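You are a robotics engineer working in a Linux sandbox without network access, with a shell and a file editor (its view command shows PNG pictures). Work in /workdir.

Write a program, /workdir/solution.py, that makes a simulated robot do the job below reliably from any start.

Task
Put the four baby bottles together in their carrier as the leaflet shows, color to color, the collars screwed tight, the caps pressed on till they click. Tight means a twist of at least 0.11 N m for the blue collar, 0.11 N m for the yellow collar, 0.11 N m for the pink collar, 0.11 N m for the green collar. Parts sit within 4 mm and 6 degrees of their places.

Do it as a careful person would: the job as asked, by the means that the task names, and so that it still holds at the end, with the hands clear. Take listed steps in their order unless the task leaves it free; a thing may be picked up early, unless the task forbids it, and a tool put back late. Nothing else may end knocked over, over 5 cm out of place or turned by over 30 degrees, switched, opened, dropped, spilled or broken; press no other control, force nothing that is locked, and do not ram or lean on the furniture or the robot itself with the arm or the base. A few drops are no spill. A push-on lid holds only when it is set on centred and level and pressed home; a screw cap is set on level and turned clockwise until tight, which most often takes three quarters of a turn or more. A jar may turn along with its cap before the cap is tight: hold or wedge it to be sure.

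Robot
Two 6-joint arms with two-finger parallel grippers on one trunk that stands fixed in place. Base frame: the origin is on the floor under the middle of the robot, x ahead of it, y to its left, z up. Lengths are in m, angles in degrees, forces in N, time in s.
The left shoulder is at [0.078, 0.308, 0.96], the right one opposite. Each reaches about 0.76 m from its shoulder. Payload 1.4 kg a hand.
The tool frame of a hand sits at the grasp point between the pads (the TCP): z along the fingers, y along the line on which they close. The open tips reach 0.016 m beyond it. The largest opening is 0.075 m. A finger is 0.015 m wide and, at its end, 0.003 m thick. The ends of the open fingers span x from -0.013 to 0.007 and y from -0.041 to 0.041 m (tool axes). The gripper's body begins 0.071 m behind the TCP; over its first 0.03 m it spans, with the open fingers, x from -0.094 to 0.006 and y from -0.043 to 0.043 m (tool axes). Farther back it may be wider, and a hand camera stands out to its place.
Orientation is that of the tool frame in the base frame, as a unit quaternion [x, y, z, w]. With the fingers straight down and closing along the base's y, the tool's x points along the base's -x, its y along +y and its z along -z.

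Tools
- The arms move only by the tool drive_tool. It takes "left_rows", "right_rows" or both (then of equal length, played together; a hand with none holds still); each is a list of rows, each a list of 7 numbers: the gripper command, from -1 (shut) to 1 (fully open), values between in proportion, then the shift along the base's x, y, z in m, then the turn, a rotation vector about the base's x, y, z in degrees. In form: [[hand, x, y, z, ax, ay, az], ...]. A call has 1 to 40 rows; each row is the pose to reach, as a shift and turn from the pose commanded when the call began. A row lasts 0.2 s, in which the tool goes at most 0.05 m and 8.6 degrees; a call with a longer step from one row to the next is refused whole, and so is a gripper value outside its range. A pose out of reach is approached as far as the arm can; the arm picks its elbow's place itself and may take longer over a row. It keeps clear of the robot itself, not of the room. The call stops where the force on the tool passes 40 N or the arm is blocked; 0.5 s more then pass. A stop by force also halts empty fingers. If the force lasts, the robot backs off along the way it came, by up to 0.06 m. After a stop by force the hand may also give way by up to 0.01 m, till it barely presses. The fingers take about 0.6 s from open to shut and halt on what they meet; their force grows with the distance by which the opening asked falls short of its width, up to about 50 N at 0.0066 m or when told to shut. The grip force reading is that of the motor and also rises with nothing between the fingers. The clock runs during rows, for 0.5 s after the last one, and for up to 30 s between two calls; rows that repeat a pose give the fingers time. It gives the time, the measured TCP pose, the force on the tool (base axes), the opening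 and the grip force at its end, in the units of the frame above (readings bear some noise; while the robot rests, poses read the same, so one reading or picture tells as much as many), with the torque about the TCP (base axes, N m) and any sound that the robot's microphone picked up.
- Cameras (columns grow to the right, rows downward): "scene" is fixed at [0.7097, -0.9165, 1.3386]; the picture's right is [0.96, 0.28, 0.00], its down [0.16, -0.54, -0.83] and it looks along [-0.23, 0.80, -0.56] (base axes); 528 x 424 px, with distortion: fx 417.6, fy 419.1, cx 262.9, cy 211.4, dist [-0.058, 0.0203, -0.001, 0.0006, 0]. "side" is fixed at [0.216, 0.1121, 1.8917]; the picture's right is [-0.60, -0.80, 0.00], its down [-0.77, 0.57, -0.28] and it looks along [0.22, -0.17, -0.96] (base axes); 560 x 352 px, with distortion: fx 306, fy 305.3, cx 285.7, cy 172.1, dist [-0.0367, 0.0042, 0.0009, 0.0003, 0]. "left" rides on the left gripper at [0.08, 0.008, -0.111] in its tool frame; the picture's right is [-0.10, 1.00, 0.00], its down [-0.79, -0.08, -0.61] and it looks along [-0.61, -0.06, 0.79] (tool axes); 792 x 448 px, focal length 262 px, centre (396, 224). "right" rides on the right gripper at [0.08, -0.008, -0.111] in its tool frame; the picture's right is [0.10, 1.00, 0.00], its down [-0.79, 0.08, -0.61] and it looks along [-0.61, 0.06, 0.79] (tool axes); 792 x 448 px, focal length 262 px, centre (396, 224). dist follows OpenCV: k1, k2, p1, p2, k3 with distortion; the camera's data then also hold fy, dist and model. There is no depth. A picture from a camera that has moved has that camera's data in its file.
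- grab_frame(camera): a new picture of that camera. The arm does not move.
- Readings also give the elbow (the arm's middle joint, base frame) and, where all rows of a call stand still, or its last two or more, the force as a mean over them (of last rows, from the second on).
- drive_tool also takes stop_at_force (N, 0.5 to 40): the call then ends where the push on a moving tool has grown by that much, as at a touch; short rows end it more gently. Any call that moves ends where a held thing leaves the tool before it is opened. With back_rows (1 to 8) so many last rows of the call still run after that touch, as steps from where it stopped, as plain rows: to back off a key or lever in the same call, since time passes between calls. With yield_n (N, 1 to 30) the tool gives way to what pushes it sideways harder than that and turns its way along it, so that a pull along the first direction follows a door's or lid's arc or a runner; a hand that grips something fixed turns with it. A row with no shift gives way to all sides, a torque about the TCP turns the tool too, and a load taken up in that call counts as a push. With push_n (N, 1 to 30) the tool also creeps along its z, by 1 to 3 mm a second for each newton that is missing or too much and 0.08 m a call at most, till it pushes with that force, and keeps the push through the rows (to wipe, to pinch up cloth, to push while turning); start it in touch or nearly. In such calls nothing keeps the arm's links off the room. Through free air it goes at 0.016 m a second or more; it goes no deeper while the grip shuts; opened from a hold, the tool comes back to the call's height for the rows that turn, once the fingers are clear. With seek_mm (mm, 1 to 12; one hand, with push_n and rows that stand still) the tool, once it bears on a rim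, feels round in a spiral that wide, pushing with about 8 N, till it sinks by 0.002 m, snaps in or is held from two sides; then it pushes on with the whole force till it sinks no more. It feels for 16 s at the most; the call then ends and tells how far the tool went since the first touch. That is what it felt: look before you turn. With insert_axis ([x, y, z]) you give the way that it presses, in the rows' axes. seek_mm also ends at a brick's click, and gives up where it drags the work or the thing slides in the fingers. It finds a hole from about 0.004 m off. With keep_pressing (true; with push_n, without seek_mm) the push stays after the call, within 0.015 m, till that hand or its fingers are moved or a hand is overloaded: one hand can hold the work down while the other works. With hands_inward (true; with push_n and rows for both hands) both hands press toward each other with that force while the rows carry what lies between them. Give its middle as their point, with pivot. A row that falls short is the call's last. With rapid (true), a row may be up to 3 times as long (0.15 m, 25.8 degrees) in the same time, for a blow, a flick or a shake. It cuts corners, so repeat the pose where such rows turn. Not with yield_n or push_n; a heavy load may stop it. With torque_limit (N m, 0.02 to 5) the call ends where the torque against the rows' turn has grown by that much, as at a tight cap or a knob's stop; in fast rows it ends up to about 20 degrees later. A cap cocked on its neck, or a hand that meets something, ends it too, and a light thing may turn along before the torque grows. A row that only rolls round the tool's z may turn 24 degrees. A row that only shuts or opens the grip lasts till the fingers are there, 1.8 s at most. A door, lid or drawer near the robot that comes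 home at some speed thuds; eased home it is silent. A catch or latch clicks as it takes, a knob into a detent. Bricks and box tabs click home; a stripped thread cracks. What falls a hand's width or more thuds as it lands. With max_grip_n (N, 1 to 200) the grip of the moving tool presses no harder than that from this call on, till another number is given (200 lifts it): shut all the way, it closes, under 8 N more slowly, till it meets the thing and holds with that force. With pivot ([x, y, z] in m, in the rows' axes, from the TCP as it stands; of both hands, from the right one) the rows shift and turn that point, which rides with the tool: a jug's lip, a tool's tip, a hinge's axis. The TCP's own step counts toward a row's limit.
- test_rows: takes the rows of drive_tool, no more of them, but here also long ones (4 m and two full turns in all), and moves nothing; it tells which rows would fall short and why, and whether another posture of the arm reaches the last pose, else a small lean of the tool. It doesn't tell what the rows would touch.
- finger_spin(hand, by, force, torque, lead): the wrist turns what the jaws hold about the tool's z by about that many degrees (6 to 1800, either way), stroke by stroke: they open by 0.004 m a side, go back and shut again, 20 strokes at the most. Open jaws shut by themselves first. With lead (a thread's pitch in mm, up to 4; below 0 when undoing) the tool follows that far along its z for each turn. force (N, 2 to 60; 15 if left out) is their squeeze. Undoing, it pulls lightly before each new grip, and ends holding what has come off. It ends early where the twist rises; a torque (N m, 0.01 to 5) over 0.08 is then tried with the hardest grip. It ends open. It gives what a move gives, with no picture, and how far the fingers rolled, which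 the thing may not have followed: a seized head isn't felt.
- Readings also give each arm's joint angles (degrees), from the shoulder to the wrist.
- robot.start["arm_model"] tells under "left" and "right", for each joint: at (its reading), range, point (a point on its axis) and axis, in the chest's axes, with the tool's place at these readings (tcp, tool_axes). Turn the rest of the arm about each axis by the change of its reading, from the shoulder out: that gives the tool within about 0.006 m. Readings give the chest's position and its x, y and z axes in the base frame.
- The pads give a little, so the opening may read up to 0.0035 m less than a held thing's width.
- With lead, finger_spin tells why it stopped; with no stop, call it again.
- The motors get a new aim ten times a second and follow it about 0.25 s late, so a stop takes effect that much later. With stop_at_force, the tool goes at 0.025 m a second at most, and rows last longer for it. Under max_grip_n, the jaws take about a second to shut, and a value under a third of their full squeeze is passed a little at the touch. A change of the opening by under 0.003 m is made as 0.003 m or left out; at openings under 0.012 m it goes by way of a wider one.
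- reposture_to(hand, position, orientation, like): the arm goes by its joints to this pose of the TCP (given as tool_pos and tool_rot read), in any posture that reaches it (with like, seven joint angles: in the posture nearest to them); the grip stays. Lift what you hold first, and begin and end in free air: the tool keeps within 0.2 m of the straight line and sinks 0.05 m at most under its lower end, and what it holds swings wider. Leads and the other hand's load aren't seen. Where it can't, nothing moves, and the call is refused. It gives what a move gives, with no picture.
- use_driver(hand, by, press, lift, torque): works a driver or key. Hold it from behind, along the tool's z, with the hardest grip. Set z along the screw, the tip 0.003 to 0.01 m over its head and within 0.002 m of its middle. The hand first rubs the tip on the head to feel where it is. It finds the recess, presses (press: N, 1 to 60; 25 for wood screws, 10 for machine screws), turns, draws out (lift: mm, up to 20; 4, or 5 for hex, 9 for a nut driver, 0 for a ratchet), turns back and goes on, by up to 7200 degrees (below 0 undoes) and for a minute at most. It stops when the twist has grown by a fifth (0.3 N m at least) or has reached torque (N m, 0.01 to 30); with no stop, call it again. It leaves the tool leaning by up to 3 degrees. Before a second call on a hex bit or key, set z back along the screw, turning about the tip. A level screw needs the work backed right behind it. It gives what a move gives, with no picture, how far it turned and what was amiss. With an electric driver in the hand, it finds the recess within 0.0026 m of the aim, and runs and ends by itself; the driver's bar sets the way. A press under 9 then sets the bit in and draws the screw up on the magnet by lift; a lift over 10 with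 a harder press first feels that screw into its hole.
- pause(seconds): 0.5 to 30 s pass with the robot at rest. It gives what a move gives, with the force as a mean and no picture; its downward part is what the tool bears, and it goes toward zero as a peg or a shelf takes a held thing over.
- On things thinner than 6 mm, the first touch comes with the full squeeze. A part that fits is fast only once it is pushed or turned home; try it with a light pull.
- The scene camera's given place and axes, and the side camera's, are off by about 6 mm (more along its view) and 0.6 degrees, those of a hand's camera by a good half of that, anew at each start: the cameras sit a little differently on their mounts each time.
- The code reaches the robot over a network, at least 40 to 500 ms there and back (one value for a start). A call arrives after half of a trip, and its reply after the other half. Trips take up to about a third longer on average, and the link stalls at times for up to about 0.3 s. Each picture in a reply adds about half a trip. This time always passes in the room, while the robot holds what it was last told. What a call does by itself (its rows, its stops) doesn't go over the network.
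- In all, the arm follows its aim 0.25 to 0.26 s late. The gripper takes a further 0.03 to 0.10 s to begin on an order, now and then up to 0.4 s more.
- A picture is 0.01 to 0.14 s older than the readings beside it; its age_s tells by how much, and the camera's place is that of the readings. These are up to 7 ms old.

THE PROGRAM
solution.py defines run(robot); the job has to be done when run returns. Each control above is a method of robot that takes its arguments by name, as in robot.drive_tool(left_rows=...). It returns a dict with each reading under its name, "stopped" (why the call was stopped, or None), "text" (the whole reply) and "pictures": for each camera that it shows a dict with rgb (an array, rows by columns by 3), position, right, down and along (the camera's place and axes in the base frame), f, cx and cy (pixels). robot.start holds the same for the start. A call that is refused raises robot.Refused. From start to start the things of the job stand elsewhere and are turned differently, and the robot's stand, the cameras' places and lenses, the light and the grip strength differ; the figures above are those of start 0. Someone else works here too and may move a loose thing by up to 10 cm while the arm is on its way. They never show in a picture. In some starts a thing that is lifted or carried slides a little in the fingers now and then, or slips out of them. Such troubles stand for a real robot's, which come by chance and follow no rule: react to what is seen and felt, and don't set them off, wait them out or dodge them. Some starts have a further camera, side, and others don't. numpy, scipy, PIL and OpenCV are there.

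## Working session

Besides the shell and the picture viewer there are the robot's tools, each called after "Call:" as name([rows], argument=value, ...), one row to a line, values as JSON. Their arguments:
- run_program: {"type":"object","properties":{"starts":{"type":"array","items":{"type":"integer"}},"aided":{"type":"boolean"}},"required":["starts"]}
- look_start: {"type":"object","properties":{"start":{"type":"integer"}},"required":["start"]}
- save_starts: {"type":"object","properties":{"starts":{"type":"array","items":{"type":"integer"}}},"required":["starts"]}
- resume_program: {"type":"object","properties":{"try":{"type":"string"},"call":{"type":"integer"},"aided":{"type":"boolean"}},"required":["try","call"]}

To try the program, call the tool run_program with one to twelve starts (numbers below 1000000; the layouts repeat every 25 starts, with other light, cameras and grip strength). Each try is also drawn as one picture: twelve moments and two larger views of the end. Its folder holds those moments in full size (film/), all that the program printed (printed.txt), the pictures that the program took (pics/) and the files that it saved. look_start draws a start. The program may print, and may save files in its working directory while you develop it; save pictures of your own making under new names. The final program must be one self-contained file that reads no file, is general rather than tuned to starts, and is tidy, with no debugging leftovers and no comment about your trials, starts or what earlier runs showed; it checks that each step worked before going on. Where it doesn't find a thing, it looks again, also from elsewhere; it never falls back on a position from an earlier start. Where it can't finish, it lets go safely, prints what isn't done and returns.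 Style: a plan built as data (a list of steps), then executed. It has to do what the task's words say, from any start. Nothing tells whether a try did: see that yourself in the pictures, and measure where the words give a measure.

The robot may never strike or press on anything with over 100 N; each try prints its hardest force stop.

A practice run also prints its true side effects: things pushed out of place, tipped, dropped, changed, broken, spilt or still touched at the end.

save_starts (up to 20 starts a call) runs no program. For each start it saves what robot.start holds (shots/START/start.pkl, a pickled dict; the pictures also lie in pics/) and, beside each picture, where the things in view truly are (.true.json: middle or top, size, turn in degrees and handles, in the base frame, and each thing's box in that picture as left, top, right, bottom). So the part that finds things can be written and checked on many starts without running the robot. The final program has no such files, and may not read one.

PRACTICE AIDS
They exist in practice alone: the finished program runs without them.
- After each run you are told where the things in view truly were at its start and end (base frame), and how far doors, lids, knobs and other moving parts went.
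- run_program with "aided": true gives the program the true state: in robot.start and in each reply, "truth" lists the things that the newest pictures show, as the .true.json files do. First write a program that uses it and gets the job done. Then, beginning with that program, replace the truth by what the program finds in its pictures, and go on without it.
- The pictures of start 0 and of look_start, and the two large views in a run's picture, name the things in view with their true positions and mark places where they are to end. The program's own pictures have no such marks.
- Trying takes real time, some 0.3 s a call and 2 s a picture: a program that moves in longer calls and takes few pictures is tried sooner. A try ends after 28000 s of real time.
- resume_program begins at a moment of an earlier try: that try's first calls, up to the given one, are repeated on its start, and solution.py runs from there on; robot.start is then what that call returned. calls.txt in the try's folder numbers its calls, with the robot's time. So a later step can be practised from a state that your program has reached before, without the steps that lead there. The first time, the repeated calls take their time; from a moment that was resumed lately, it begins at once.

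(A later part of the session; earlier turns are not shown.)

```bash
cd /workdir && cat src/g_plan.py src/h_moves.py
```

```text
# ---------------------------------------------------------------- room to move

def finger_points():
    levels = np.array([16.5, 11, 5, -1, -7, -13, -21, -29, -38, -45, -52, -61])
    backs = np.interp(levels, (-52, -38, -12, 16.5), (-88, -54, -30, -5.5))
    thick = np.interp(levels, (-52, -38, -12, 16.5), (24, 19, 8, 2.5))
    return MM * np.array([(x, y, z) for z, back, t in zip(levels, backs, thick) for y in (0, t)
                          for x in np.linspace(back, 6.3, int((6.3 - back) / (9 if z > -15 else 16)) + 2)])


FINGER_POINTS = finger_points()
FINGER_EDGES = MM * np.r_[np.linspace((-5.5, 2.5, 16.5), (-88, 24, -52), 6), np.linspace((6.3, 2.5, 16.5), (6.3, 24, -52), 3)]
# Balls that cover the arm, as x, y, z and radius (mm) in the frames of chain().
BALLS = {
    6: [(x, y, -75, 15) for x in (-81, -62, -44, -25, -7) for y in (-31, -10, 10, 31)]
    + [(-44, 0, z, 32) for z in range(-105, -190, -20)] + [(-75, 0, -102, 26), (86, 0, -121, 22)]
    + [(x, 0, -123, 12) for x in range(-5, 70, 16)],
    4: [(-45, 0, 0, 36), (-72, 0, 0, 36)],
    3: [(0, 0, 0, 42), (-50, 0, 20, 32)],
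    2: [(-60, 0, z, 36) for z in range(50, 230, 35)] + [(0, 0, 0, 48)],
    1: [(0, 0, z, 42) for z in range(80, 240, 40)],
}
PLATFORM = np.array([0.155, 0.45, 0.865])
AMPLE = 0.03


def arm_balls(root, q, opening, finger=FINGER_POINTS):
    """Centres and radii of balls that cover an arm; the fingers' points come first."""
    frames = chain(root, q)
    finger = finger + [0, opening / 2, 0]
    groups = [(6, np.c_[np.r_[finger, finger * [1, -1, 1]], np.zeros(2 * len(finger))])]
    groups += [(link, np.array(balls) * MM) for link, balls in BALLS.items()]
    return (np.concatenate([apply(frames[..., link, :, :], balls[:, :3]) for link, balls in groups], -2),
            np.concatenate([balls[:, 3] for _, balls in groups]))


def body_room(arm, other, q, opening):
    """How far an arm keeps from where it would halt short of the platform, itself or the parked other arm."""
    points, radii = arm_balls(arm.nominal_root, q - arm.offset, opening, FINGER_EDGES)
    hand, upper_arm = np.s_[:-len(BALLS[2] + BALLS[1])], np.s_[:-len(BALLS[1])]
    gaps = np.linalg.norm(np.maximum(np.abs(points) - PLATFORM, 0), axis=2) - radii
    room = gaps[:, upper_arm].min(1) - 0.018
    frames = chain(arm.nominal_root, q - arm.offset)
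    for link, low, high, reserve in ((0, -0.1, -0.02, 0.062), (1, 0, LINKS[1, 2], 0.045)):
        local = apply(invert(frames[:, link]), points[:, hand])
        local[..., 2] -= local[..., 2].clip(low, high)
        room = np.minimum(room, (np.linalg.norm(local, axis=2) - radii[hand]).min(1) - reserve)
    centres, sizes = arm_balls(other.nominal_root, other.parked - other.offset, FULL_OPEN, FINGER_EDGES)
    close = np.linalg.norm(frames[:, 6, None, :3, 3] - centres, axis=2).min(1) < 0.3
    gaps = np.linalg.norm(points[close, :, None] - centres, axis=3) - radii[:, None] - sizes
    room[close] = np.minimum(room[close], gaps.min((1, 2), initial=1) - 0.038)
    return room


class Scene:
    """What stands in the workplace, and how much room it leaves."""

    def __init__(self, arms, table):
        self.arms, self.table, self.things = arms, table, []
        self.clutter = KDTree(np.zeros((1, 3)))

    def other(self, arm):
        return self.arms[arm is self.arms[0]]

    def standing(self, *besides):
        """The things whose places are known and that no hand holds."""
        besides += tuple(arm.load for arm in self.arms)
        return [thing for thing in self.things if thing.pose is not None and thing not in besides]

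    def distances(self, points, things, base=()):
        """From points to the nearest of the things, and to the ground: table, boards and the things of base."""
        flat = points.reshape(-1, 3)
        apart, ground = np.full(len(flat), 1.0), flat[:, 2] - self.table
        low, high = flat.min(0), flat.max(0)
        for thing in things:
            extent = apply(thing.pose, thing.shape.surface(thing.shape.reach / 2)[0])
            first, last = extent.min(0) - 0.07, extent.max(0) + 0.07
            if (first < high).all() and (last > low).all():
                near = np.flatnonzero((flat[:, 0] > first[0]) & (flat[:, 0] < last[0]) & (flat[:, 1] > first[1])
                                      & (flat[:, 1] < last[1]) & (flat[:, 2] < last[2]))
                out = ground if thing.kind == "board" or thing in base else apart
                out[near] = np.minimum(out[near], thing.shape.distance(apply(invert(thing.pose), flat[near])))
        return apart.reshape(points.shape[:-1]), ground.reshape(points.shape[:-1])

    def clearance(self, arm, q, opening, part=None, base=()):
        """How near an arm comes to anything but its part, and how near its fingers come to the ground."""
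        points, radii = arm_balls(arm.root, q, opening)
        apart, ground = self.distances(points, self.standing(part), base)
        fingers = 2 * len(FINGER_POINTS)
        apart[:, fingers:] = np.minimum(apart[:, fingers:], ground[:, fingers:])
        coarse = np.r_[0:fingers:9, fingers:len(radii)]
        clutter = self.clutter.query(points[:, coarse], distance_upper_bound=0.1)[0] - radii[coarse] - 0.02
        body = body_room(arm, self.other(arm), q, opening)
        return np.min([(apart - radii).min(1), clutter.min(1), body], 0).clip(max=AMPLE), ground[:, :fingers].min(1)

    def can_push(self, arm, poses, opening, force):
        """Whether the commands for a push at poses stay within reach and off the robot's body."""
        q = arm.solve(poses)[0]
        q = q + arm.give(q, force)
        return (arm.solve(forward(arm.root, q))[1] > 0) & (body_room(arm, self.other(arm), q, opening) > 4 * MM)

    def load_clearance(self, thing, poses, base=()):
        """How near a carried thing comes to other things, and to the ground."""
        points = apply(poses, thing.shape.surface(min(thing.shape.reach / 4, 0.016))[0])
        apart, ground = self.distances(points, self.standing(thing), base)
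        return apart.min(1), ground.min(1)

    def travel_room(self, arm, q, opening):
        """The room that an arm and its load have on the way."""
        room = np.minimum(*self.clearance(arm, q, opening))
        if arm.load:
            room = np.minimum(room, np.minimum(*self.load_clearance(arm.load, forward(arm.root, q) @ arm.hold)))
        return room

    def passable(self, arm, opening, start, end, margin, ends):
        """Whether the straight way through the joints keeps a margin, which narrows to the room at its two ends."""
        tips = forward(arm.root, np.array([start, end]))[:, :3, 3]
        length = np.linalg.norm(tips[1] - tips[0]) + 0.15 * np.abs(end - start).max()
        share = np.linspace(0, 1, int(length / 0.012) + 3)
        needed = np.minimum(margin, np.minimum(ends[0] + 0.1 * length * share, ends[1] + 0.1 * length * (1 - share)))
        q = start + share[:, None] * (end - start)
        return all((self.travel_room(arm, q[part], opening) >= needed[part]).all() for part in (np.s_[1::4], np.s_[:]))

    def waypoints(self, arm, start, goal, count):
        """Random joint angles between and around two sets: higher, to the side, and leaning outward."""
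        random = np.random.default_rng(count)
        q = start + random.choice([0, 0, 0.2, 0.5, 0.8, 1, 1], (count, 1)) * (goal - start)
        q[:, 4:] *= random.choice([1, 1, 0.5, 0], (count, 2))
        poses, size = forward(arm.root, q), random.uniform(0.15, 1, (count, 1))
        across = unit(np.cross(poses[:, :3, 3] - arm.root[:3, 3], UP))
        poses[:, :3, :3] = (Rotation.from_rotvec(across * size * random.uniform(-0.3, 0.9, (count, 1))).as_matrix()
                            @ poses[:, :3, :3])
        poses[:, :3, 3] += size * random.uniform([-0.13, -0.13, -0.02], [0.13, 0.13, 0.2], (count, 3))
        q, room = arm.solve(poses)
        return q[room > 0]

    def route(self, arm, goal, opening):
        """Joint angles by way of which an arm gets to the goal's: two trees grow till they share a waypoint."""
        def length(a, b):
            return np.linalg.norm((a - b) * [1, 1.3, 1, 0.6, 0.5, 0.3], axis=-1)

        for margin, count in ((0.018, 200), (0.014, 600), (0.007, 900)):
            nodes = np.array([arm.q, goal])
            rooms = self.travel_room(arm, nodes, opening) - 3 * MM
            passable = cache(lambda i, j: self.passable(arm, opening, nodes[i], nodes[j], margin, rooms[[i, j]]))
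            if passable(0, 1):
                return [goal]
            more = self.waypoints(arm, *nodes, count)
            more = more[self.travel_room(arm, more, opening) > margin + 2 * MM]
            nodes = np.r_[nodes, more[np.argsort(length(more, nodes[0]) + length(more, goal))]]
            rooms, trees = np.r_[rooms, np.ones(len(more))], [{0: [0]}, {1: [1]}]
            for new in range(2, len(nodes)):
                for root, tree in enumerate(trees):
                    near = [root] + sorted(tree, key=lambda old: length(nodes[old], nodes[new]))[:2]
                    for old in islice((old for old in near if passable(old, new)), 1):
                        tree[new] = tree[old] + [new]
                if all(new in tree for tree in trees):
                    rest, path = trees[0][new][1:-1] + trees[1][new][::-1], [0]
                    while rest:
                        far = max(k for k in range(len(rest)) if k == 0 or passable(path[-1], rest[k]))
                        path, rest = path + [rest[far]], rest[far + 1:]
                    return list(nodes[path[1:]])
        raise Hindered(f"the {arm.name} arm finds no clear way")


# ---------------------------------------------------------------- grasps

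# Where the fingers take each kind: its width there, the lowest and the highest reach of the tips (mm), a cost.
ZONES = {"bottle": ((52.8, 66, 84, 0), (52.8, 44, 60, 0.1), (52.8, 12, 30, 1.5), (37, 105, 117, 0.6)),
         "tube": ((19.6, 103.3, 113, 0), (36.2, 94, 106, 0.8), (7.6, 45, 62, 2.5)),
         "nipple": ((27.4, 4.5, 17, 0), (10.6, 30, 41, 1.5)),
         "collar": ((48.8, 2.5, 16, 0),),
         "cap": ((46, 16, 40, 0),),
         "well": ((63.4, 5, 26, 0),)}
SPINS = turn(2, np.arange(0, 360, 10) * DEG)
GAPS = (0.008, 0.0045)
HAND_BALLS = np.array(BALLS[6]) * MM


@dataclass
class Grasp:
    """The tool's pose in the axes of the thing that it holds, the thing's width there, and a cost."""
    pose: np.ndarray
    width: float
    cost: float = 0.0


def leaning(lean, height):
    """The tool astride a round thing's axis, leaning from it (degrees), with the tips' middle at a height."""
    return shift(8 * MM * np.sin(lean * DEG), 0, height) @ turn(1, np.pi - lean * DEG) @ shift(-0.4 * MM, 0, -16.5 * MM)


@cache
def grasps_of(kind):
    """The grasps at which the hand touches a thing with its pads alone."""
    shape, grasps = SHAPES[kind], []
    if kind == "carrier":
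        fingers = np.concatenate([(FINGER_POINTS + [0, FULL_OPEN / 2, 0]) * [1, side, 1] for side in (-1, 1)])
        grasps = [Grasp(shift(*place) @ spin @ grasp.pose, grasp.width, grasp.cost + 12 * abs(place[0]))
                  for place, spin, grasp in product(shape.places, SPINS, grasps_of("well")) if grasp.pose[2, 2] < -0.75]
        return [grasp for grasp in grasps if shape.distance(apply(grasp.pose, fingers)).min() > 3.5 * MM]
    for (width, low, high, cost), lean in product(ZONES[kind], np.r_[-172.5:181:7.5]):
        corner = 5.9 * abs(np.sin(lean * DEG))
        pose = leaning(lean, (low + corner if abs(lean) <= 90 else high - corner) * MM)
        pad = np.stack(np.meshgrid(np.arange(-54, 7, 1.5), width / 2, np.arange(-38, 17, 1.5)), -1).reshape(-1, 3)
        pad = pad[pad[:, 0] > np.interp(pad[:, 2], (-38, -12, 16.5), (-54, -30, -5.5))] * MM
        if (shape.distance(apply(pose, pad)).min() > -0.6 * MM
                and (shape.distance(apply(pose, HAND_BALLS[:, :3])) - HAND_BALLS[:, 3]).min() > 5 * MM):
            grasps.append(Grasp(pose, width * MM, cost + 0.5 * (min(abs(lean), 90) / 45) ** 2 + 0.3 * (lean < 0)))
    return grasps


def spun(kind, pose):
    """The poses that are the same to a thing: a round part may be turned about its axis."""
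    if kind not in PARTS:
        return pose[None]
    return pose @ turn(2, np.arctan2(-pose[2, 1], -pose[2, 0]) * (abs(pose[2, 2]) < 0.9999)) @ SPINS


def present_grasp(arm):
    """The grasp with which an arm holds its load, spun like those of grasps_of()."""
    pose = invert(arm.hold)
    return Grasp(turn(2, np.arctan2(pose[0, 1], pose[1, 1]) * (arm.load.kind in PARTS)) @ pose, arm.width)


@dataclass
class Spot:
    """Where a thing lies or is to go: a pose on a base (or in the room), and how deep it sits there."""
    offset: np.ndarray
    base: list = ()
    depth: float = 0.03

    @property
    def pose(self):
        return self.base[0].pose @ self.offset if self.base else self.offset


@dataclass
class Stop:
    """A pose at which the fingers shut or open, and the straight lane between it and free air."""
    pose: np.ndarray
    opening: float
    cost: float
    lane: np.ndarray = None

    @property
    def hover(self):
        return nudged(self.pose, self.lane)


@dataclass
class Move:
    """How an arm takes a thing, and what it costs to bring it to a spot."""
    arm: Arm
    thing: Thing
    grasp: Grasp
    stop: Stop
    cost: float


def joint_spare(margin):
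    """The room to ask of the joints where the hand is asked to keep a margin."""
    return max(margin, 0) / MM * 0.8 * DEG


def reach_costs(scene, arm, poses, margin):
    """Joint angles for tool poses and how awkward they are; endless if out of reach or in the table."""
    q, room = arm.solve(poses)
    lowest = (poses[..., 2, :3] @ HAND_BALLS[:, :3].T - HAND_BALLS[:, 3]).min(-1) + poses[..., 2, 3]
    cost = (2 * (1 - np.minimum(room / (10 * DEG), 1)) ** 2 + 6 * poses[..., 2, 1] ** 2
            + 0.15 * (q[..., 4] ** 2 + 0.4 * q[..., 5] ** 2))
    for hover in arm.shunned:
        cost += 1.5 * ((np.abs(poses - hover)[..., :3, :3].max((-2, -1)) < 0.25)
                       & (np.linalg.norm((poses - hover)[..., :2, 3], axis=-1) < 0.025))
    fit = (room > joint_spare(margin)) & (np.abs(poses[..., 2, 1]) < 0.55) & (poses[..., 2, 2] < 0.1)
    return q, np.where(fit & (lowest > scene.table), cost, np.inf)


def reach_table(scene, kind, pose, margin):
    """For each arm and grasp, the least that it costs to hold a thing at a pose."""
    tools = spun(kind, pose) @ np.array([grasp.pose for grasp in grasps_of(kind)])[:, None]
    return np.array([reach_costs(scene, arm, tools, margin)[1].min(1) for arm in scene.arms])


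def stops_at(scene, arm, thing, spot, grasp, margin):
    """The ways to hold a thing at a spot with one grasp, cheapest first; their lanes are not yet tried."""
    poses = spun(thing.kind, spot.pose) @ grasp.pose
    q, costs = reach_costs(scene, arm, poses, margin)
    fit, stops = np.isfinite(costs), []
    for k, gap in enumerate(GAPS):
        if fit.any():
            opening = min(grasp.width + 2 * gap, FULL_OPEN)
            clear, ground = scene.clearance(arm, q[fit], opening, thing, spot.base)
            cost = costs[fit] + 3 * (1 - np.minimum(clear / 0.014, 1)) ** 2 + 0.6 * k
            good = (clear > margin) & (ground > min(margin, 1.2 * MM) - 2 * MM * (arm.load is thing))
            stops += [Stop(tool, opening, value) for tool, value in zip(poses[fit][good], cost[good])]
            fit[fit] = (clear < 0.011) & (clear > margin - 4 * MM) | (ground < 1.2 * MM) & (ground > -2 * MM)
    return sorted(stops, key=attrgetter("cost"))


def with_lane(scene, arm, thing, spot, stops, margin):
    """The first of the stops with a lane that is clear for the open hand and for the thing, or None."""
    steps, pose = np.arange(0, 0.19, 0.008), spot.pose
    for stop in stops[:6]:
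        inward = unit((arm.root[:3, 3] - stop.pose[:3, 3]) * [1, 1, 0])
        for way in [pose[:3, 2]] if spot.base else [UP, unit(UP + 0.35 * inward), unit(UP - stop.pose[:3, 2])]:
            moves = shift(*np.outer(way, steps))
            q, room = arm.solve(moves @ stop.pose)
            clear, ground = scene.clearance(arm, q, stop.opening, thing, spot.base)
            load, below = scene.load_clearance(thing, moves @ pose, spot.base)
            good = (room > joint_spare(margin)) & (clear > margin)
            good &= load > np.clip(load[0], -3 * MM, 3 * MM) + min(margin, 0) - 1.2 * MM
            points, radii = arm_balls(arm.root, q, stop.opening)
            own = (thing.shape.distance(apply(invert(pose), points)) - radii).min(1)
            free = np.min([clear, ground, load, below, own], 0)
            ends = np.flatnonzero(np.logical_and.accumulate(good) & (steps >= spot.depth) & (free > 0.008))
            if len(ends):
                return replace(stop, lane=way * steps[ends[np.argmax(np.minimum(free[ends], 0.02) - 0.1 * steps[ends])]])
    return None


def stop_at(scene, arm, thing, spot, grasp, margin):
    return with_lane(scene, arm, thing, spot, stops_at(scene, arm, thing, spot, grasp, margin), margin)


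def cheapest_move(scene, things, goal, margin):
    """The cheapest way to bring one of some like things to a spot with a single grasp, or None."""
    kind = things[0].kind
    grasps = grasps_of(kind)
    ends = reach_table(scene, kind, goal.pose, margin)
    bounds = np.array([reach_table(scene, kind, thing.pose, margin) for thing in things]) + ends
    bounds += [grasp.cost for grasp in grasps]
    best, limit, evaluated = None, np.inf, 0
    for t, a, g in zip(*np.unravel_index(np.argsort(bounds, axis=None), bounds.shape)):
        evaluated += best is not None
        if bounds[t, a, g] >= limit - 0.15 or evaluated > 60:
            break
        thing, arm, grasp = things[t], scene.arms[a], grasps[g]
        start = scene.spot_of(thing)
        picks = stops_at(scene, arm, thing, start, grasp, margin)
        if picks and grasp.cost + picks[0].cost + ends[a, g] < limit:
            places = stops_at(scene, arm, thing, goal, grasp, margin)
            if places and grasp.cost + picks[0].cost + places[0].cost < limit:
                pick = with_lane(scene, arm, thing, start, picks, margin)
                place = pick and with_lane(scene, arm, thing, goal, places, margin)
                if place and grasp.cost + pick.cost + place.cost < limit:
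                    limit = grasp.cost + pick.cost + place.cost
                    best = Move(arm, thing, grasp, pick, limit)
    return best


# ---------------------------------------------------------------- places to put things down

LYING = {"bottle": 90, "tube": 81.9, "nipple": 108.6, "collar": 90, "cap": 93.4}


def reaches(scene, points):
    """How far points lie from the nearer and from the farther shoulder, seen from above."""
    return np.sort([np.linalg.norm(points[..., :2] - arm.root[:2, 3], axis=-1) for arm in scene.arms], axis=0)


def resting_spots(scene, thing, leaning_too=False):
    """Spots with room around them at which a part can stand or lie, or else topple, each with a cost."""
    if thing.kind == "carrier":
        return carrier_spots(scene, thing)
    parts, edges = scene.floor_room(thing)
    near, far = reaches(scene, scene.floor)
    around = np.arange(12) * 30 * DEG
    tilts = [(LYING[thing.kind], around, thing.shape.reach, 0.5)]
    tilts += [(0, [0], thing.shape.radius, 0)] * (thing.kind != "tube")
    tilts += [(tilt, around, thing.shape.reach, cost) for tilt, cost in ((55, 5), (25, 8), (125, 8))] * leaning_too
    spots = []
    for tilt, headings, radius, extra in tilts:
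        cost = (extra + 2 * np.maximum(1 - (parts - radius) / 0.05, 0) ** 2 + 20 * (near - 0.37) ** 2
                + 15 * np.maximum(far - 0.48, 0) ** 2 + 0.5 * np.maximum(1 - (edges - radius) / 0.03, 0) ** 2)
        cost[(parts < radius + 0.01) | (edges < radius + 0.004)] = np.inf
        for _ in range(10):
            cell = np.unravel_index(cost.argmin(), cost.shape)
            if np.isfinite(cost[cell]):
                poses = shift(*scene.floor[cell]) @ turn(2, headings) @ turn(1, tilt * DEG) @ shift(*-thing.shape.middle)
                spots += [(cost[cell], Spot(nudged(pose, -scene.height_of(thing, pose) * UP))) for pose in poses]
                cost[np.linalg.norm(scene.floor - scene.floor[cell], axis=2) < 0.07] = np.inf
    return sorted(spots, key=itemgetter(0))


def carrier_costs(scene, carrier, poses):
    """How awkward the work is with the carrier at these poses."""
    wells = apply(poses, carrier.shape.places)
    near, far = reaches(scene, wells)
    parts = scene.on_floor(scene.floor_room(carrier)[0], wells)
    return (600 * np.maximum(near - 0.41, 0) ** 2 + 300 * np.maximum(0.28 - near, 0) ** 2
            + 30 * np.maximum(far - 0.48, 0) ** 2 + 1500 * np.maximum(PLATFORM[0] + 0.12 - wells[..., 0], 0) ** 2
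            + np.maximum(1 - (parts - 0.045) / 0.06, 0) ** 2).sum(-1)


def carrier_spots(scene, carrier):
    """Free spots on the table for the carrier, each with a cost."""
    x, y, spin = np.meshgrid(np.arange(0.26, 0.6, 0.008), np.arange(-0.25, 0.25, 0.008), np.arange(-120, 121, 6) * DEG)
    poses = (shift(x, y, scene.table) @ turn(2, spin + np.arctan2(*carrier.pose[1::-1, 0]))).reshape(-1, 4, 4)
    costs = 0.2 * np.abs(spin).ravel() + np.linalg.norm(poses[:, :2, 3] - carrier.pose[:2, 3], axis=1)
    room = np.minimum(*scene.floor_room(carrier, boards=True))
    for point in np.r_[carrier.shape.places, carrier.shape.rim[::3]]:
        free = scene.on_floor(room, apply(poses, point[None])[:, 0]) > 0.011
        poses, costs = poses[free], costs[free]
    costs += carrier_costs(scene, carrier, poses)
    spots = []
    while len(spots) < 16 and np.isfinite(costs).any():
        best = costs.argmin()
        spots.append((costs[best], Spot(poses[best])))
        costs[np.linalg.norm(poses[:, :2, 3] - poses[best, :2, 3], axis=1)
              + 0.12 * np.linalg.norm(poses[:, :2, 0] - poses[best, :2, 0], axis=1) < 0.035] = np.inf
    return spots


def shunts(scene, thing, goal, margin):
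    """Moves of a part to resting spots, with what it will then cost to reach the goal; likeliest first."""
    grasps = np.array([grasp.cost for grasp in grasps_of(thing.kind)])
    first, last = (reach_table(scene, thing.kind, pose, margin) + grasps for pose in (thing.pose, goal.pose))
    options = []
    for cost, spot in resting_spots(scene, thing):
        between = reach_table(scene, thing.kind, spot.pose, margin)
        options.append((cost + (first + between).min() + min((between + last).min(), 20), spot))
    for bound, spot in sorted(options, key=itemgetter(0))[:40]:
        move = cheapest_move(scene, [thing], spot, margin) if np.isfinite(bound) else None
        if move:
            before, thing.pose = thing.pose, spot.pose
            onward = cheapest_move(scene, [thing], goal, margin)
            thing.pose = before
            yield move, spot, onward.cost if onward else np.inf
```

```bash
cd /workdir && cat src/i_world.py src/e_fit.py
```

```text
# ---------------------------------------------------------------- the workplace

TABLE_HEIGHT = 0.74
SEARCH_BOX = np.array([[0.12, -0.66, TABLE_HEIGHT], [0.86, 0.86, TABLE_HEIGHT + 0.136]])
SEARCH_ORDER = (("carrier", "cap"), ("board", "bottle"), ("collar", "tube"), ("nipple",))
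PLAIN = {"tube": "teal", "nipple": "beige"}
# Over the bottle's foot (mm): where each part comes to rest, and where it ends once it is screwed or pressed home.
SEATS = {"bottle": (0, 0), "tube": (18.4, 18.4), "nipple": (120, 120), "collar": (113, 107), "cap": (122, 120)}
# How far over its seat a part is clear of the others, and how far over it the last look is taken (mm).
DEPTHS = {"bottle": (34, 34), "tube": (107, 32), "nipple": (20, 19), "collar": (57, 15), "cap": (48, 12)}
WELL_FLOOR = 4 * MM
SEEN = 0.33
FEW_EDGES = 60


class Workplace(Scene):
    """Knows where the things are, and keeps that up to date from pictures."""

    def __init__(self, arms):
        super().__init__(arms, TABLE_HEIGHT)
        self.carrier, self.boards = Thing("carrier", "white"), [Thing("board", "wood"), Thing("board", "wood")]
        self.parts = [Thing(kind, PLAIN.get(kind, colour)) for kind in PARTS for colour in COLOURS]
        self.things = [self.carrier, *self.boards, *self.parts]
        self.stacks, self.fast = {colour: [] for colour in COLOURS}, set()
        self.floor = self.tabletop = self.cluttered = None

    def seat(self, kind, colour, home=False):
        """Where a part goes in the bottle of a colour."""
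        below, depth = self.stacks[colour][:PARTS.index(kind)], DEPTHS[kind][0] * MM
        if kind == "bottle":
            return Spot(shift(*self.carrier.shape.places[COLOURS.index(colour)] + WELL_FLOOR * UP), [self.carrier], depth)
        return Spot(shift(z=SEATS[kind][home] * MM), below + [self.carrier], depth)

    def spot_of(self, thing):
        """Where a thing lies: in the open, or on one of the bottles."""
        for stack in self.stacks.values():
            if stack and thing not in stack and np.hypot(*(thing.middle - stack[0].middle)[:2]) < 0.02:
                return Spot(invert(stack[0].pose) @ thing.pose, stack + [self.carrier])
        return Spot(thing.pose)

    def loose(self, kind, colour):
        """The parts that could go into the bottle of a colour next."""
        return [part for part in self.parts if part.kind == kind and part.colour == PLAIN.get(kind, colour)
                and not any(part in stack for stack in self.stacks.values())]

    def riders(self, thing):
        if thing is self.carrier:
            return [part for stack in self.stacks.values() for part in stack]
        return next((stack[1:] for stack in self.stacks.values() if stack[:1] == [thing]), [])

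    def move(self, thing, pose):
        for rider in self.riders(thing):
            rider.pose = rigid(pose @ invert(thing.pose) @ rider.pose)
        thing.pose = rigid(pose)

    def ground_under(self, points):
        """The height of the table or a board under points."""
        ground = np.full(len(points), self.table)
        for board in self.boards:
            if board.pose is not None:
                over = (np.abs(apply(invert(board.pose), points)[:, :2]) < board.shape.half[:2]).all(1)
                ground[over] += 2 * board.shape.half[2]
        return ground

    def height_of(self, thing, pose):
        """How far a thing at a pose would float over the ground."""
        points = apply(pose, thing.shape.surface(3 * MM)[0])
        return (points[:, 2] - self.ground_under(points)).min() if thing.kind in PARTS else pose[2, 3] - self.table

    def grounded(self, thing):
        """A thing's pose, put right by how it can rest: set down if it nearly does, and straight on flat ground."""
        pose, middle = thing.pose, shift(*thing.shape.middle)
        points = apply(pose, thing.shape.surface(6 * MM)[0])
        propped = thing.kind in PARTS and (np.ptp(self.ground_under(points)) > 0
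                                           or self.distances(points, self.standing(thing))[0].min() < 2 * MM)
        change = min((tilt * DEG - thing.tilt for tilt in (0, LYING.get(thing.kind, 0), 180)), key=abs)
        if abs(change) * thing.shape.reach < (1.5 if propped else 12) * MM:
            pose = nudged(pose @ middle, rotvec=change * unit(np.cross(UP, pose[:3, 2]))) @ invert(middle)
        height = self.height_of(thing, pose)
        return nudged(pose, -height * UP) if -0.012 < height < (0.004 if propped else 0.008) else pose

    def on_floor(self, picture, points):
        """The values of a map of the floor at points."""
        cells = np.round((points[..., :2] - self.floor[0, 0, :2]) / Votes.CELL).astype(int)
        return picture[cells[..., 1].clip(0, picture.shape[0] - 1), cells[..., 0].clip(0, picture.shape[1] - 1)]

    def floor_room(self, mover, boards=False):
        """Maps of the distance to the nearest thing, and to the nearest edge of the table or a board."""
        things, edges = np.ones_like(self.tabletop), cv2.erode(self.tabletop, np.ones((5, 5)))
        things[(np.abs(self.floor[..., :2]) < PLATFORM[:2] + 0.03).all(-1) | self.cluttered] = 0
        for thing in self.standing(mover, *self.riders(mover)):
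            points = apply(thing.pose, thing.shape.surface(6 * MM)[0])
            outline = cv2.convexHull(np.round((points - self.floor[0, 0])[:, :2] / Votes.CELL).astype(np.int32))
            if thing.kind == "board":
                cv2.drawContours(edges, [outline], 0, 0, cv2.FILLED if boards else 1)
            else:
                cv2.fillConvexPoly(things, outline, 0)
        return [cv2.distanceTransform(free, cv2.DIST_L2, 5) * Votes.CELL for free in (things, edges)]

    def learn_room(self, views, points):
        """Note the tabletop, the leaflet and whatever else stands about, from the first survey."""
        for arm in self.arms:
            arm.palette = learn_palette([view for view in views if view.arm is arm], self.table)
        votes = Votes(views, SEARCH_BOX[0], SEARCH_BOX[1] - 0.132 * UP)
        bare = cv2.morphologyEx(np.uint8(votes.share[TABLE, 0] > 55), cv2.MORPH_OPEN, np.ones((4, 4)))
        self.floor = votes.floor
        self.tabletop = cv2.fillConvexPoly(np.zeros_like(bare), cv2.convexHull(cv2.findNonZero(bare)), 1)
        self.locate(views)
        self.things.append(leaflet_among(points, self.table, views))
        apart, ground = self.distances(points, self.standing())
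        for arm in self.arms:
            apart = np.minimum(apart, KDTree(arm_balls(arm.root, arm.parked, FULL_OPEN)[0]).query(points)[0] - 0.06)
        points = points[(apart > 0.025) & (ground > 0.02) & (points[:, 0] > PLATFORM[0] + 0.03)]
        crowded = KDTree(points).query_ball_point(points, 0.05, return_length=True) >= 4
        self.clutter = KDTree(np.r_[points[crowded], np.zeros((1, 3))])
        self.cluttered = self.clutter.query(self.floor + 0.03 * UP, distance_upper_bound=0.04)[0] < 1

    def hints(self, thing):
        """Poses off the ground at which a part may be."""
        pegs = [peg.pose for peg in self.standing() if peg.kind == "peg" and thing.kind == "tube"]
        return pegs + [self.seat(thing.kind, colour).pose for colour, stack in self.stacks.items()
                       if PARTS[len(stack):][:1] == (thing.kind,) and self.carrier.pose is not None]

    def find(self, things, votes, effort):
        """Search for things that look alike; those that are not borne out stay lost."""
        allowed = cv2.dilate(self.tabletop, np.ones((11, 11))) > 0
        trials = [replace(thing) for thing in things]
        search(trials, votes, self.standing(*things, *self.riders(things[0])), allowed, self.hints(things[0]), effort)
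        for thing, trial in zip(things, trials):
            if trial.pose is not None and trial.worth > (SURE if thing.kind in PARTS and effort == 1 else 0.2):
                thing.pose = trial.pose if thing.pose is None else thing.pose
                self.move(thing, trial.pose)
                self.move(thing, self.grounded(thing))

    def locate(self, views):
        """Search the views for the things whose places are not known."""
        for effort, kinds in product((1, 3), SEARCH_ORDER):
            lost = [thing for thing in self.things if thing.pose is None and thing.kind in kinds]
            votes = Votes(views, *SEARCH_BOX, self.standing()) if lost else None
            for _, alike in groupby(lost, key=str):
                alike = list(alike)
                self.find(alike, votes, effort)
                if alike[0].kind == "board" and alike[0].pose is not None:
                    self.things = [thing for thing in self.things if thing.kind != "peg"]
                    self.things += pegs_on([b for b in self.boards if b.pose is not None], views, self.standing())

    def review(self, views):
        """Check the known things against new views, and search for those that are gone."""
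        if self.carrier.pose is not None:
            worth, pose = polished(self.carrier, self.carrier.pose, views, self.standing())
            if worth > 0.2:
                self.move(self.carrier, pose)
                self.move(self.carrier, self.grounded(self.carrier))
            else:
                self.find([self.carrier], Votes(views, *SEARCH_BOX), 3)
        for colour, stack in self.stacks.items():
            while stack and not self.sits(stack[-1], colour, views, 1.5):
                stack.pop()
        for thing in self.standing(self.carrier, *self.riders(self.carrier)):
            if thing.kind in (*PARTS, "board"):
                worth, thing.pose = polished(thing, thing.pose, views, self.standing())
                thing.pose = self.grounded(thing) if worth > (0.3 if thing.kind in PARTS else 0.2) else None
        self.locate(views)
        for kind, (colour, stack) in product(PARTS, self.stacks.items()):
            if len(stack) == PARTS.index(kind) and self.carrier.pose is not None:
                seat = self.seat(kind, colour).pose
                stack += [part for part in self.loose(kind, colour) if part.pose is not None
                          and np.linalg.norm((part.pose - seat)[:3, 3]) < 0.01 and self.sits(part, colour, views)][:1]
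        self.fast &= set(self.riders(self.carrier))

    def fit(self, thing, views, leeway, moves):
        """The best fit of a thing with its riders; if the first is poor, more set out from other poses."""
        others = self.standing() + [arm.load for arm in self.arms if arm.load]
        riders, middle, best, worth = self.riders(thing), shift(*thing.shape.middle), None, -np.inf
        others = [other for other in others if other is not thing and other not in riders]
        for move in [np.zeros(6), *moves]:
            motion = nudged(thing.pose @ middle, move[:3], move[3:]) @ invert(thing.pose @ middle)
            members = [replace(member, pose=motion @ member.pose) for member in [thing, *riders]]
            fit = fit_edges(members[0], views, others, leeway, 4, 9, members[1:])
            fit.support *= fit.edges / (fit.edges + 8)
            distance = np.linalg.norm(apply(fit.pose, thing.shape.middle) - thing.middle)
            doubt = min(distance / (7 * MM), 1) / np.sqrt(fit.edges + 1)
            if fit.support - doubt > worth + 0.02:
                best, worth = fit, fit.support - doubt
            if best.support > (0.6 if thing.kind == "tube" else 0.5):
                break
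        return best

    def shown(self, thing, views):
        """How many edge points of a thing and its riders the views would show."""
        others = self.standing() + [arm.load for arm in self.arms if arm.load]
        return sum(len(joint_contour(view, thing, self.riders(thing), others)[0]) for view in views)

    def sight(self, thing, views):
        """Correct a standing thing's pose from near views, unless they show too little of it."""
        if self.shown(thing, views) < FEW_EDGES:
            return False
        upright, middle = thing.tilt < 2.5 * DEG, shift(*thing.shape.middle)
        if upright:
            self.move(thing, nudged(thing.pose @ middle, rotvec=np.cross(thing.pose[:3, 2], UP)) @ invert(middle))
        tilt = (0.3 if upright else 2.5) * DEG
        moves = [[size * np.cos(angle), size * np.sin(angle), 0, 0, 0, 0]
                 for size in (3.5 * MM, 7 * MM) for angle in np.arange(6) * 60 * DEG + 150 * size]
        fit = self.fit(thing, views, [2.5 * MM, 2.5 * MM, 1 * MM, tilt, tilt, 2.5 * DEG], moves)
        if fit.support < SEEN:
            raise Failed(f"the {thing} is not where it was")
        self.move(thing, fit.pose)
        return True

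    def sight_load(self, arm, view):
        """Correct how a hand holds its load, which may have slid or swung between the pads."""
        axes = np.kron(np.eye(2), view.tool[:3, :3])
        leeway = axes @ np.diag([3 * MM, 1 * MM, 3 * MM, 2 * DEG, 6 * DEG, 2 * DEG]) ** 2 @ axes.T
        arm.load.pose = view.tool @ arm.hold
        lever = apply(arm.hold, arm.load.shape.middle)
        slips = np.random.default_rng(0).normal(0, np.geomspace(0.5, 4, 90)[:, None] * [3 * MM, 3 * MM, 7 * DEG])
        moves = [axes @ np.r_[[x, 0, z] + np.cross([0, swing, 0], lever), 0, swing, 0] for x, z, swing in slips]
        fit = self.fit(arm.load, [view], leeway, moves)
        if fit.support < SEEN:
            raise Failed(f"the {arm.load} does not show in the fingers as it should")
        arm.load.pose, arm.hold = fit.pose, invert(view.tool) @ fit.pose

    def sits(self, part, colour, views, leniency=1.0):
        """Whether the views show a part on its seat; if so, it is taken to be just there."""
        low, high = SEATS[part.kind][1] * MM, SEATS[part.kind][part in self.fast] * MM
        base = self.seat(part.kind, colour).base[0]
        with suppress(Failed):
            self.sight(base, best_views(base, views, self.standing(*self.riders(base)), 4))
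        seat, others = self.seat(part.kind, colour, True).pose, self.standing(part)
        trials = [replace(part, pose=seat @ shift(z=rise)) for rise in np.arange(0, high - low + MM, 3 * MM)]
        views = best_views(trials[0], views, others, 6)
        fit = max((fit_edges(trial, views, others, [2 * MM] * 3 + [3 * DEG] * 3, 3, 9) for trial in trials),
                  key=attrgetter("support"))
        miss = apply(invert(seat) @ fit.pose, part.shape.middle) - part.shape.middle
        rise = np.clip(miss[2], 0, high - low)
        error = max(np.abs(miss - rise * UP).max() / (3 * MM), angle_between(fit.pose[:3, 2], seat[:3, 2]) / (5 * DEG))
        if fit.edges < FEW_EDGES or fit.support * leniency < SEEN or error > leniency:
            return False
        part.pose = seat @ shift(*miss[:2] * (part.kind == "bottle"), rise)
        return True

    def viewpoints(self, arm, thing):
        """Poses from which a hand's camera sees a thing well, the handiest first, each from a new side."""
        heading = np.arctan2(*(thing.middle - arm.root[:3, 3])[1::-1]) / DEG
        poses = np.array([tool_pose((0, 0, 0), heading + swing, lean, roll)
                          for swing, lean, roll in product((0, -40, 40), (10, 30, 50), (0, -50, 50))])
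        cameras = poses @ arm.mount
        rays = cameras[:, :3, :3] @ unit([0, -0.35, 1])
        poses[:, :3, 3] = thing.middle - (0.22 + thing.shape.reach) * rays - cameras[:, :3, 3]
        q, costs = reach_costs(self, arm, poses, 4 * MM)
        costs += np.where(self.travel_room(arm, q, FULL_OPEN) > 0.015, np.abs(rays[:, 2] + 0.7), np.inf)
        points = apply(thing.pose, thing.shape.surface(thing.shape.reach / 2)[0])
        for k in np.flatnonzero(np.isfinite(costs)):
            eye = (poses[k] @ arm.mount)[:3, 3]
            costs[k] += 4 * sum(blocked(other, eye, points, 0).mean() for other in self.standing(thing)
                                if other.kind in PARTS and other not in self.riders(thing))
        while np.isfinite(costs).any():
            yield poses[costs.argmin()]
            costs[rays @ rays[costs.argmin()] > np.cos(25 * DEG)] = np.inf


# ---------------------------------------------------------------- fitting shapes to edges

EDGE_COLOURS = np.array([[0.25, 0.4, 0.15], [0.9, -0.9, 0], [0.35, 0.35, -0.7]], np.float32)


def sample(image, pixels):
    """Interpolated values of a picture at pixels of shape (n, m, 2)."""
    return cv2.remap(image, pixels.astype(np.float32), None, cv2.INTER_LINEAR,
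                     borderMode=cv2.BORDER_REPLICATE)


def blocked(thing, eye, points, margin):
    """Whether a thing lies between an eye and the points."""
    hidden = np.zeros(len(points), bool)
    back = invert(thing.pose)
    points = apply(back, points)
    rays = unit(apply(back, eye) - points)
    to_middle = thing.shape.middle - points
    nearest = (to_middle * rays).sum(1)
    chord = (thing.shape.reach + 2 * MM) ** 2 - (to_middle ** 2).sum(1) + nearest ** 2
    chord = np.sqrt(np.maximum(chord, 0))
    near = np.flatnonzero((chord > 0) & (nearest + chord > 2 * MM))
    if len(near):
        first = np.maximum(nearest - chord, 2 * MM + 2 * max(margin, 0))[near]
        steps = first[:, None] + (nearest[near] + chord[near] - first)[:, None] * np.linspace(0, 1, 36) ** 1.4
        path = points[near, None] + rays[near, None] * steps[..., None]
        hidden[near] = thing.shape.distance(path).min(1) < margin
    return hidden


def in_sight(view, points, others=()):
    """Whether points lie in the picture, hidden neither by the hand nor by other things."""
    pixels = view.project(points)
    seen = (pixels > 4).all(1) & (pixels < 2 * view.centre - 4).all(1)
    seen[seen] = ~hand_hides(view, points[seen])
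    for other in others:
        seen[seen] = ~blocked(other, view.eye, points[seen], 0.6 * MM)
    return seen


def in_the_way(view, thing, others):
    """The other things that may hide some of a thing."""
    ray = thing.middle - view.eye
    found = []
    for other in others:
        if other is not thing and other.pose is not None and other.kind != "board":
            share = np.clip((other.middle - view.eye) @ ray / (ray @ ray), 0, 1)
            apart = np.linalg.norm(view.eye + share * ray - other.middle)
            if apart < other.shape.reach + share * thing.shape.reach:
                found.append(other)
    return found


def visible_contour(view, thing, others):
    """Points and directions (the thing's axes) of the edges that a view shows."""
    points, directions = thing.shape.contour(apply(invert(thing.pose), view.eye))
    world = apply(thing.pose, points)
    seen = in_sight(view, world, in_the_way(view, thing, others))
    seen[seen] = ~blocked(thing, view.eye, world[seen], -0.45 * MM)
    return points[seen], directions[seen]


def edge_offsets(view, pixels, normals, spread):
    """Distance along each normal to the likeliest edge, and that edge's contrast."""
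    if "smooth" not in view.cache:
        view.cache["smooth"] = cv2.GaussianBlur(view.rgb, (0, 0), 0.6)
    half = int(2 * spread + 2.5)
    steps = np.arange(-half, half + 1)
    lines = pixels[:, None] + normals[:, None] * steps[:, None]
    sideways = 1.3 * normals[:, None, ::-1] * [1, -1]
    colours = sum(sample(view.cache["smooth"], lines + k * sideways).astype(np.float32)
                  for k in (-1, 0, 1)) / 3
    contrast = np.linalg.norm((colours[:, 2:] - colours[:, :-2]) @ EDGE_COLOURS.T, axis=2)
    contrast /= colours.mean((1, 2))[:, None] + 25
    before, here, after = contrast[:, :-2], contrast[:, 1:-1], contrast[:, 2:]
    offsets = steps[2:-2] + 0.5 * (after - before) / np.maximum(2 * here - before - after, 1e-6)
    peaks = np.where((here >= before) & (here > after), here, 0)
    best = (np.sqrt(peaks) * np.exp(-0.5 * (offsets / spread) ** 2)).argmax(1)
    rows = np.arange(len(best))
    return offsets[rows, best].clip(-half, half), peaks[rows, best]


@dataclass
class Fit:
    """A fitted pose, the share of its edge points that the pictures bear out, and how many were in sight."""
    pose: np.ndarray
    support: float
    edges: int


def joint_contour(view, thing, riders, others):
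    """The visible edges of a thing and of those that ride on it, in the thing's axes."""
    points, directions = [], []
    for member in [thing, *riders]:
        own, place = visible_contour(view, member, [thing, *riders, *others]), invert(thing.pose) @ member.pose
        points.append(apply(place, own[0]))
        directions.append(own[1] @ place[:3, :3].T)
    return np.concatenate(points), np.concatenate(directions)


def fit_edges(thing, views, others, leeway, slack=3.0, rounds=8, riders=()):
    """Move a thing, with those that ride on it, until its edges lie on those in the pictures.

    leeway: how far its middle and its turn (base axes) may stray; slack: search range in pixels."""
    start, moved = thing.pose, Thing(thing.kind, thing.colour, thing.pose)
    others = [other for other in others if other is not thing and other not in riders]
    prior = np.linalg.inv(leeway) if np.ndim(leeway) == 2 else np.diag(np.asarray(leeway) ** -2.0)
    for k, spread in enumerate(np.geomspace(slack, 1.0, rounds)):
        if k % 3 == 0:
            carried = [replace(rider, pose=moved.pose @ invert(start) @ rider.pose) for rider in riders]
            contours = [joint_contour(view, moved, carried, others) for view in views]
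        middle = moved.middle
        normal, backed, count = prior.copy(), 0.0, 0
        pull = -prior @ np.r_[middle - thing.middle, rotvec_of(moved.pose @ invert(start))]
        for view, (points, directions) in zip(views, contours):
            if not len(points):
                continue
            points = apply(moved.pose, points)
            flat, slopes = pixel_sensitivity(view.pose, points)
            along = np.einsum("nij,nj->ni", slopes, directions @ moved.pose[:3, :3].T)
            across = unit(along)[:, ::-1] * [1, -1]
            offsets, contrast = edge_offsets(view, flat * view.focal + view.centre, across, spread)
            by_shift = np.einsum("ni,nij->nj", across, slopes) * view.focal
            rows = np.c_[by_shift, np.cross(points - middle, by_shift)]
            clear = contrast ** 2 / (contrast ** 2 + 0.06 ** 2)
            weight = clear / (1 + (offsets / (0.6 * spread)) ** 2)
            normal += (rows.T * weight) @ rows
            pull += rows.T @ (weight * offsets)
            backed += (clear * np.exp(-0.5 * (offsets / 0.8) ** 2)).sum()
            count += len(points)
        step = np.linalg.solve(normal, pull)
        moved.pose = shift(*(middle + step[:3])) @ pose_of((0, 0, 0), step[3:]) @ shift(*-middle) @ moved.pose
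    return Fit(rigid(moved.pose), backed / max(count, 1), count)
```

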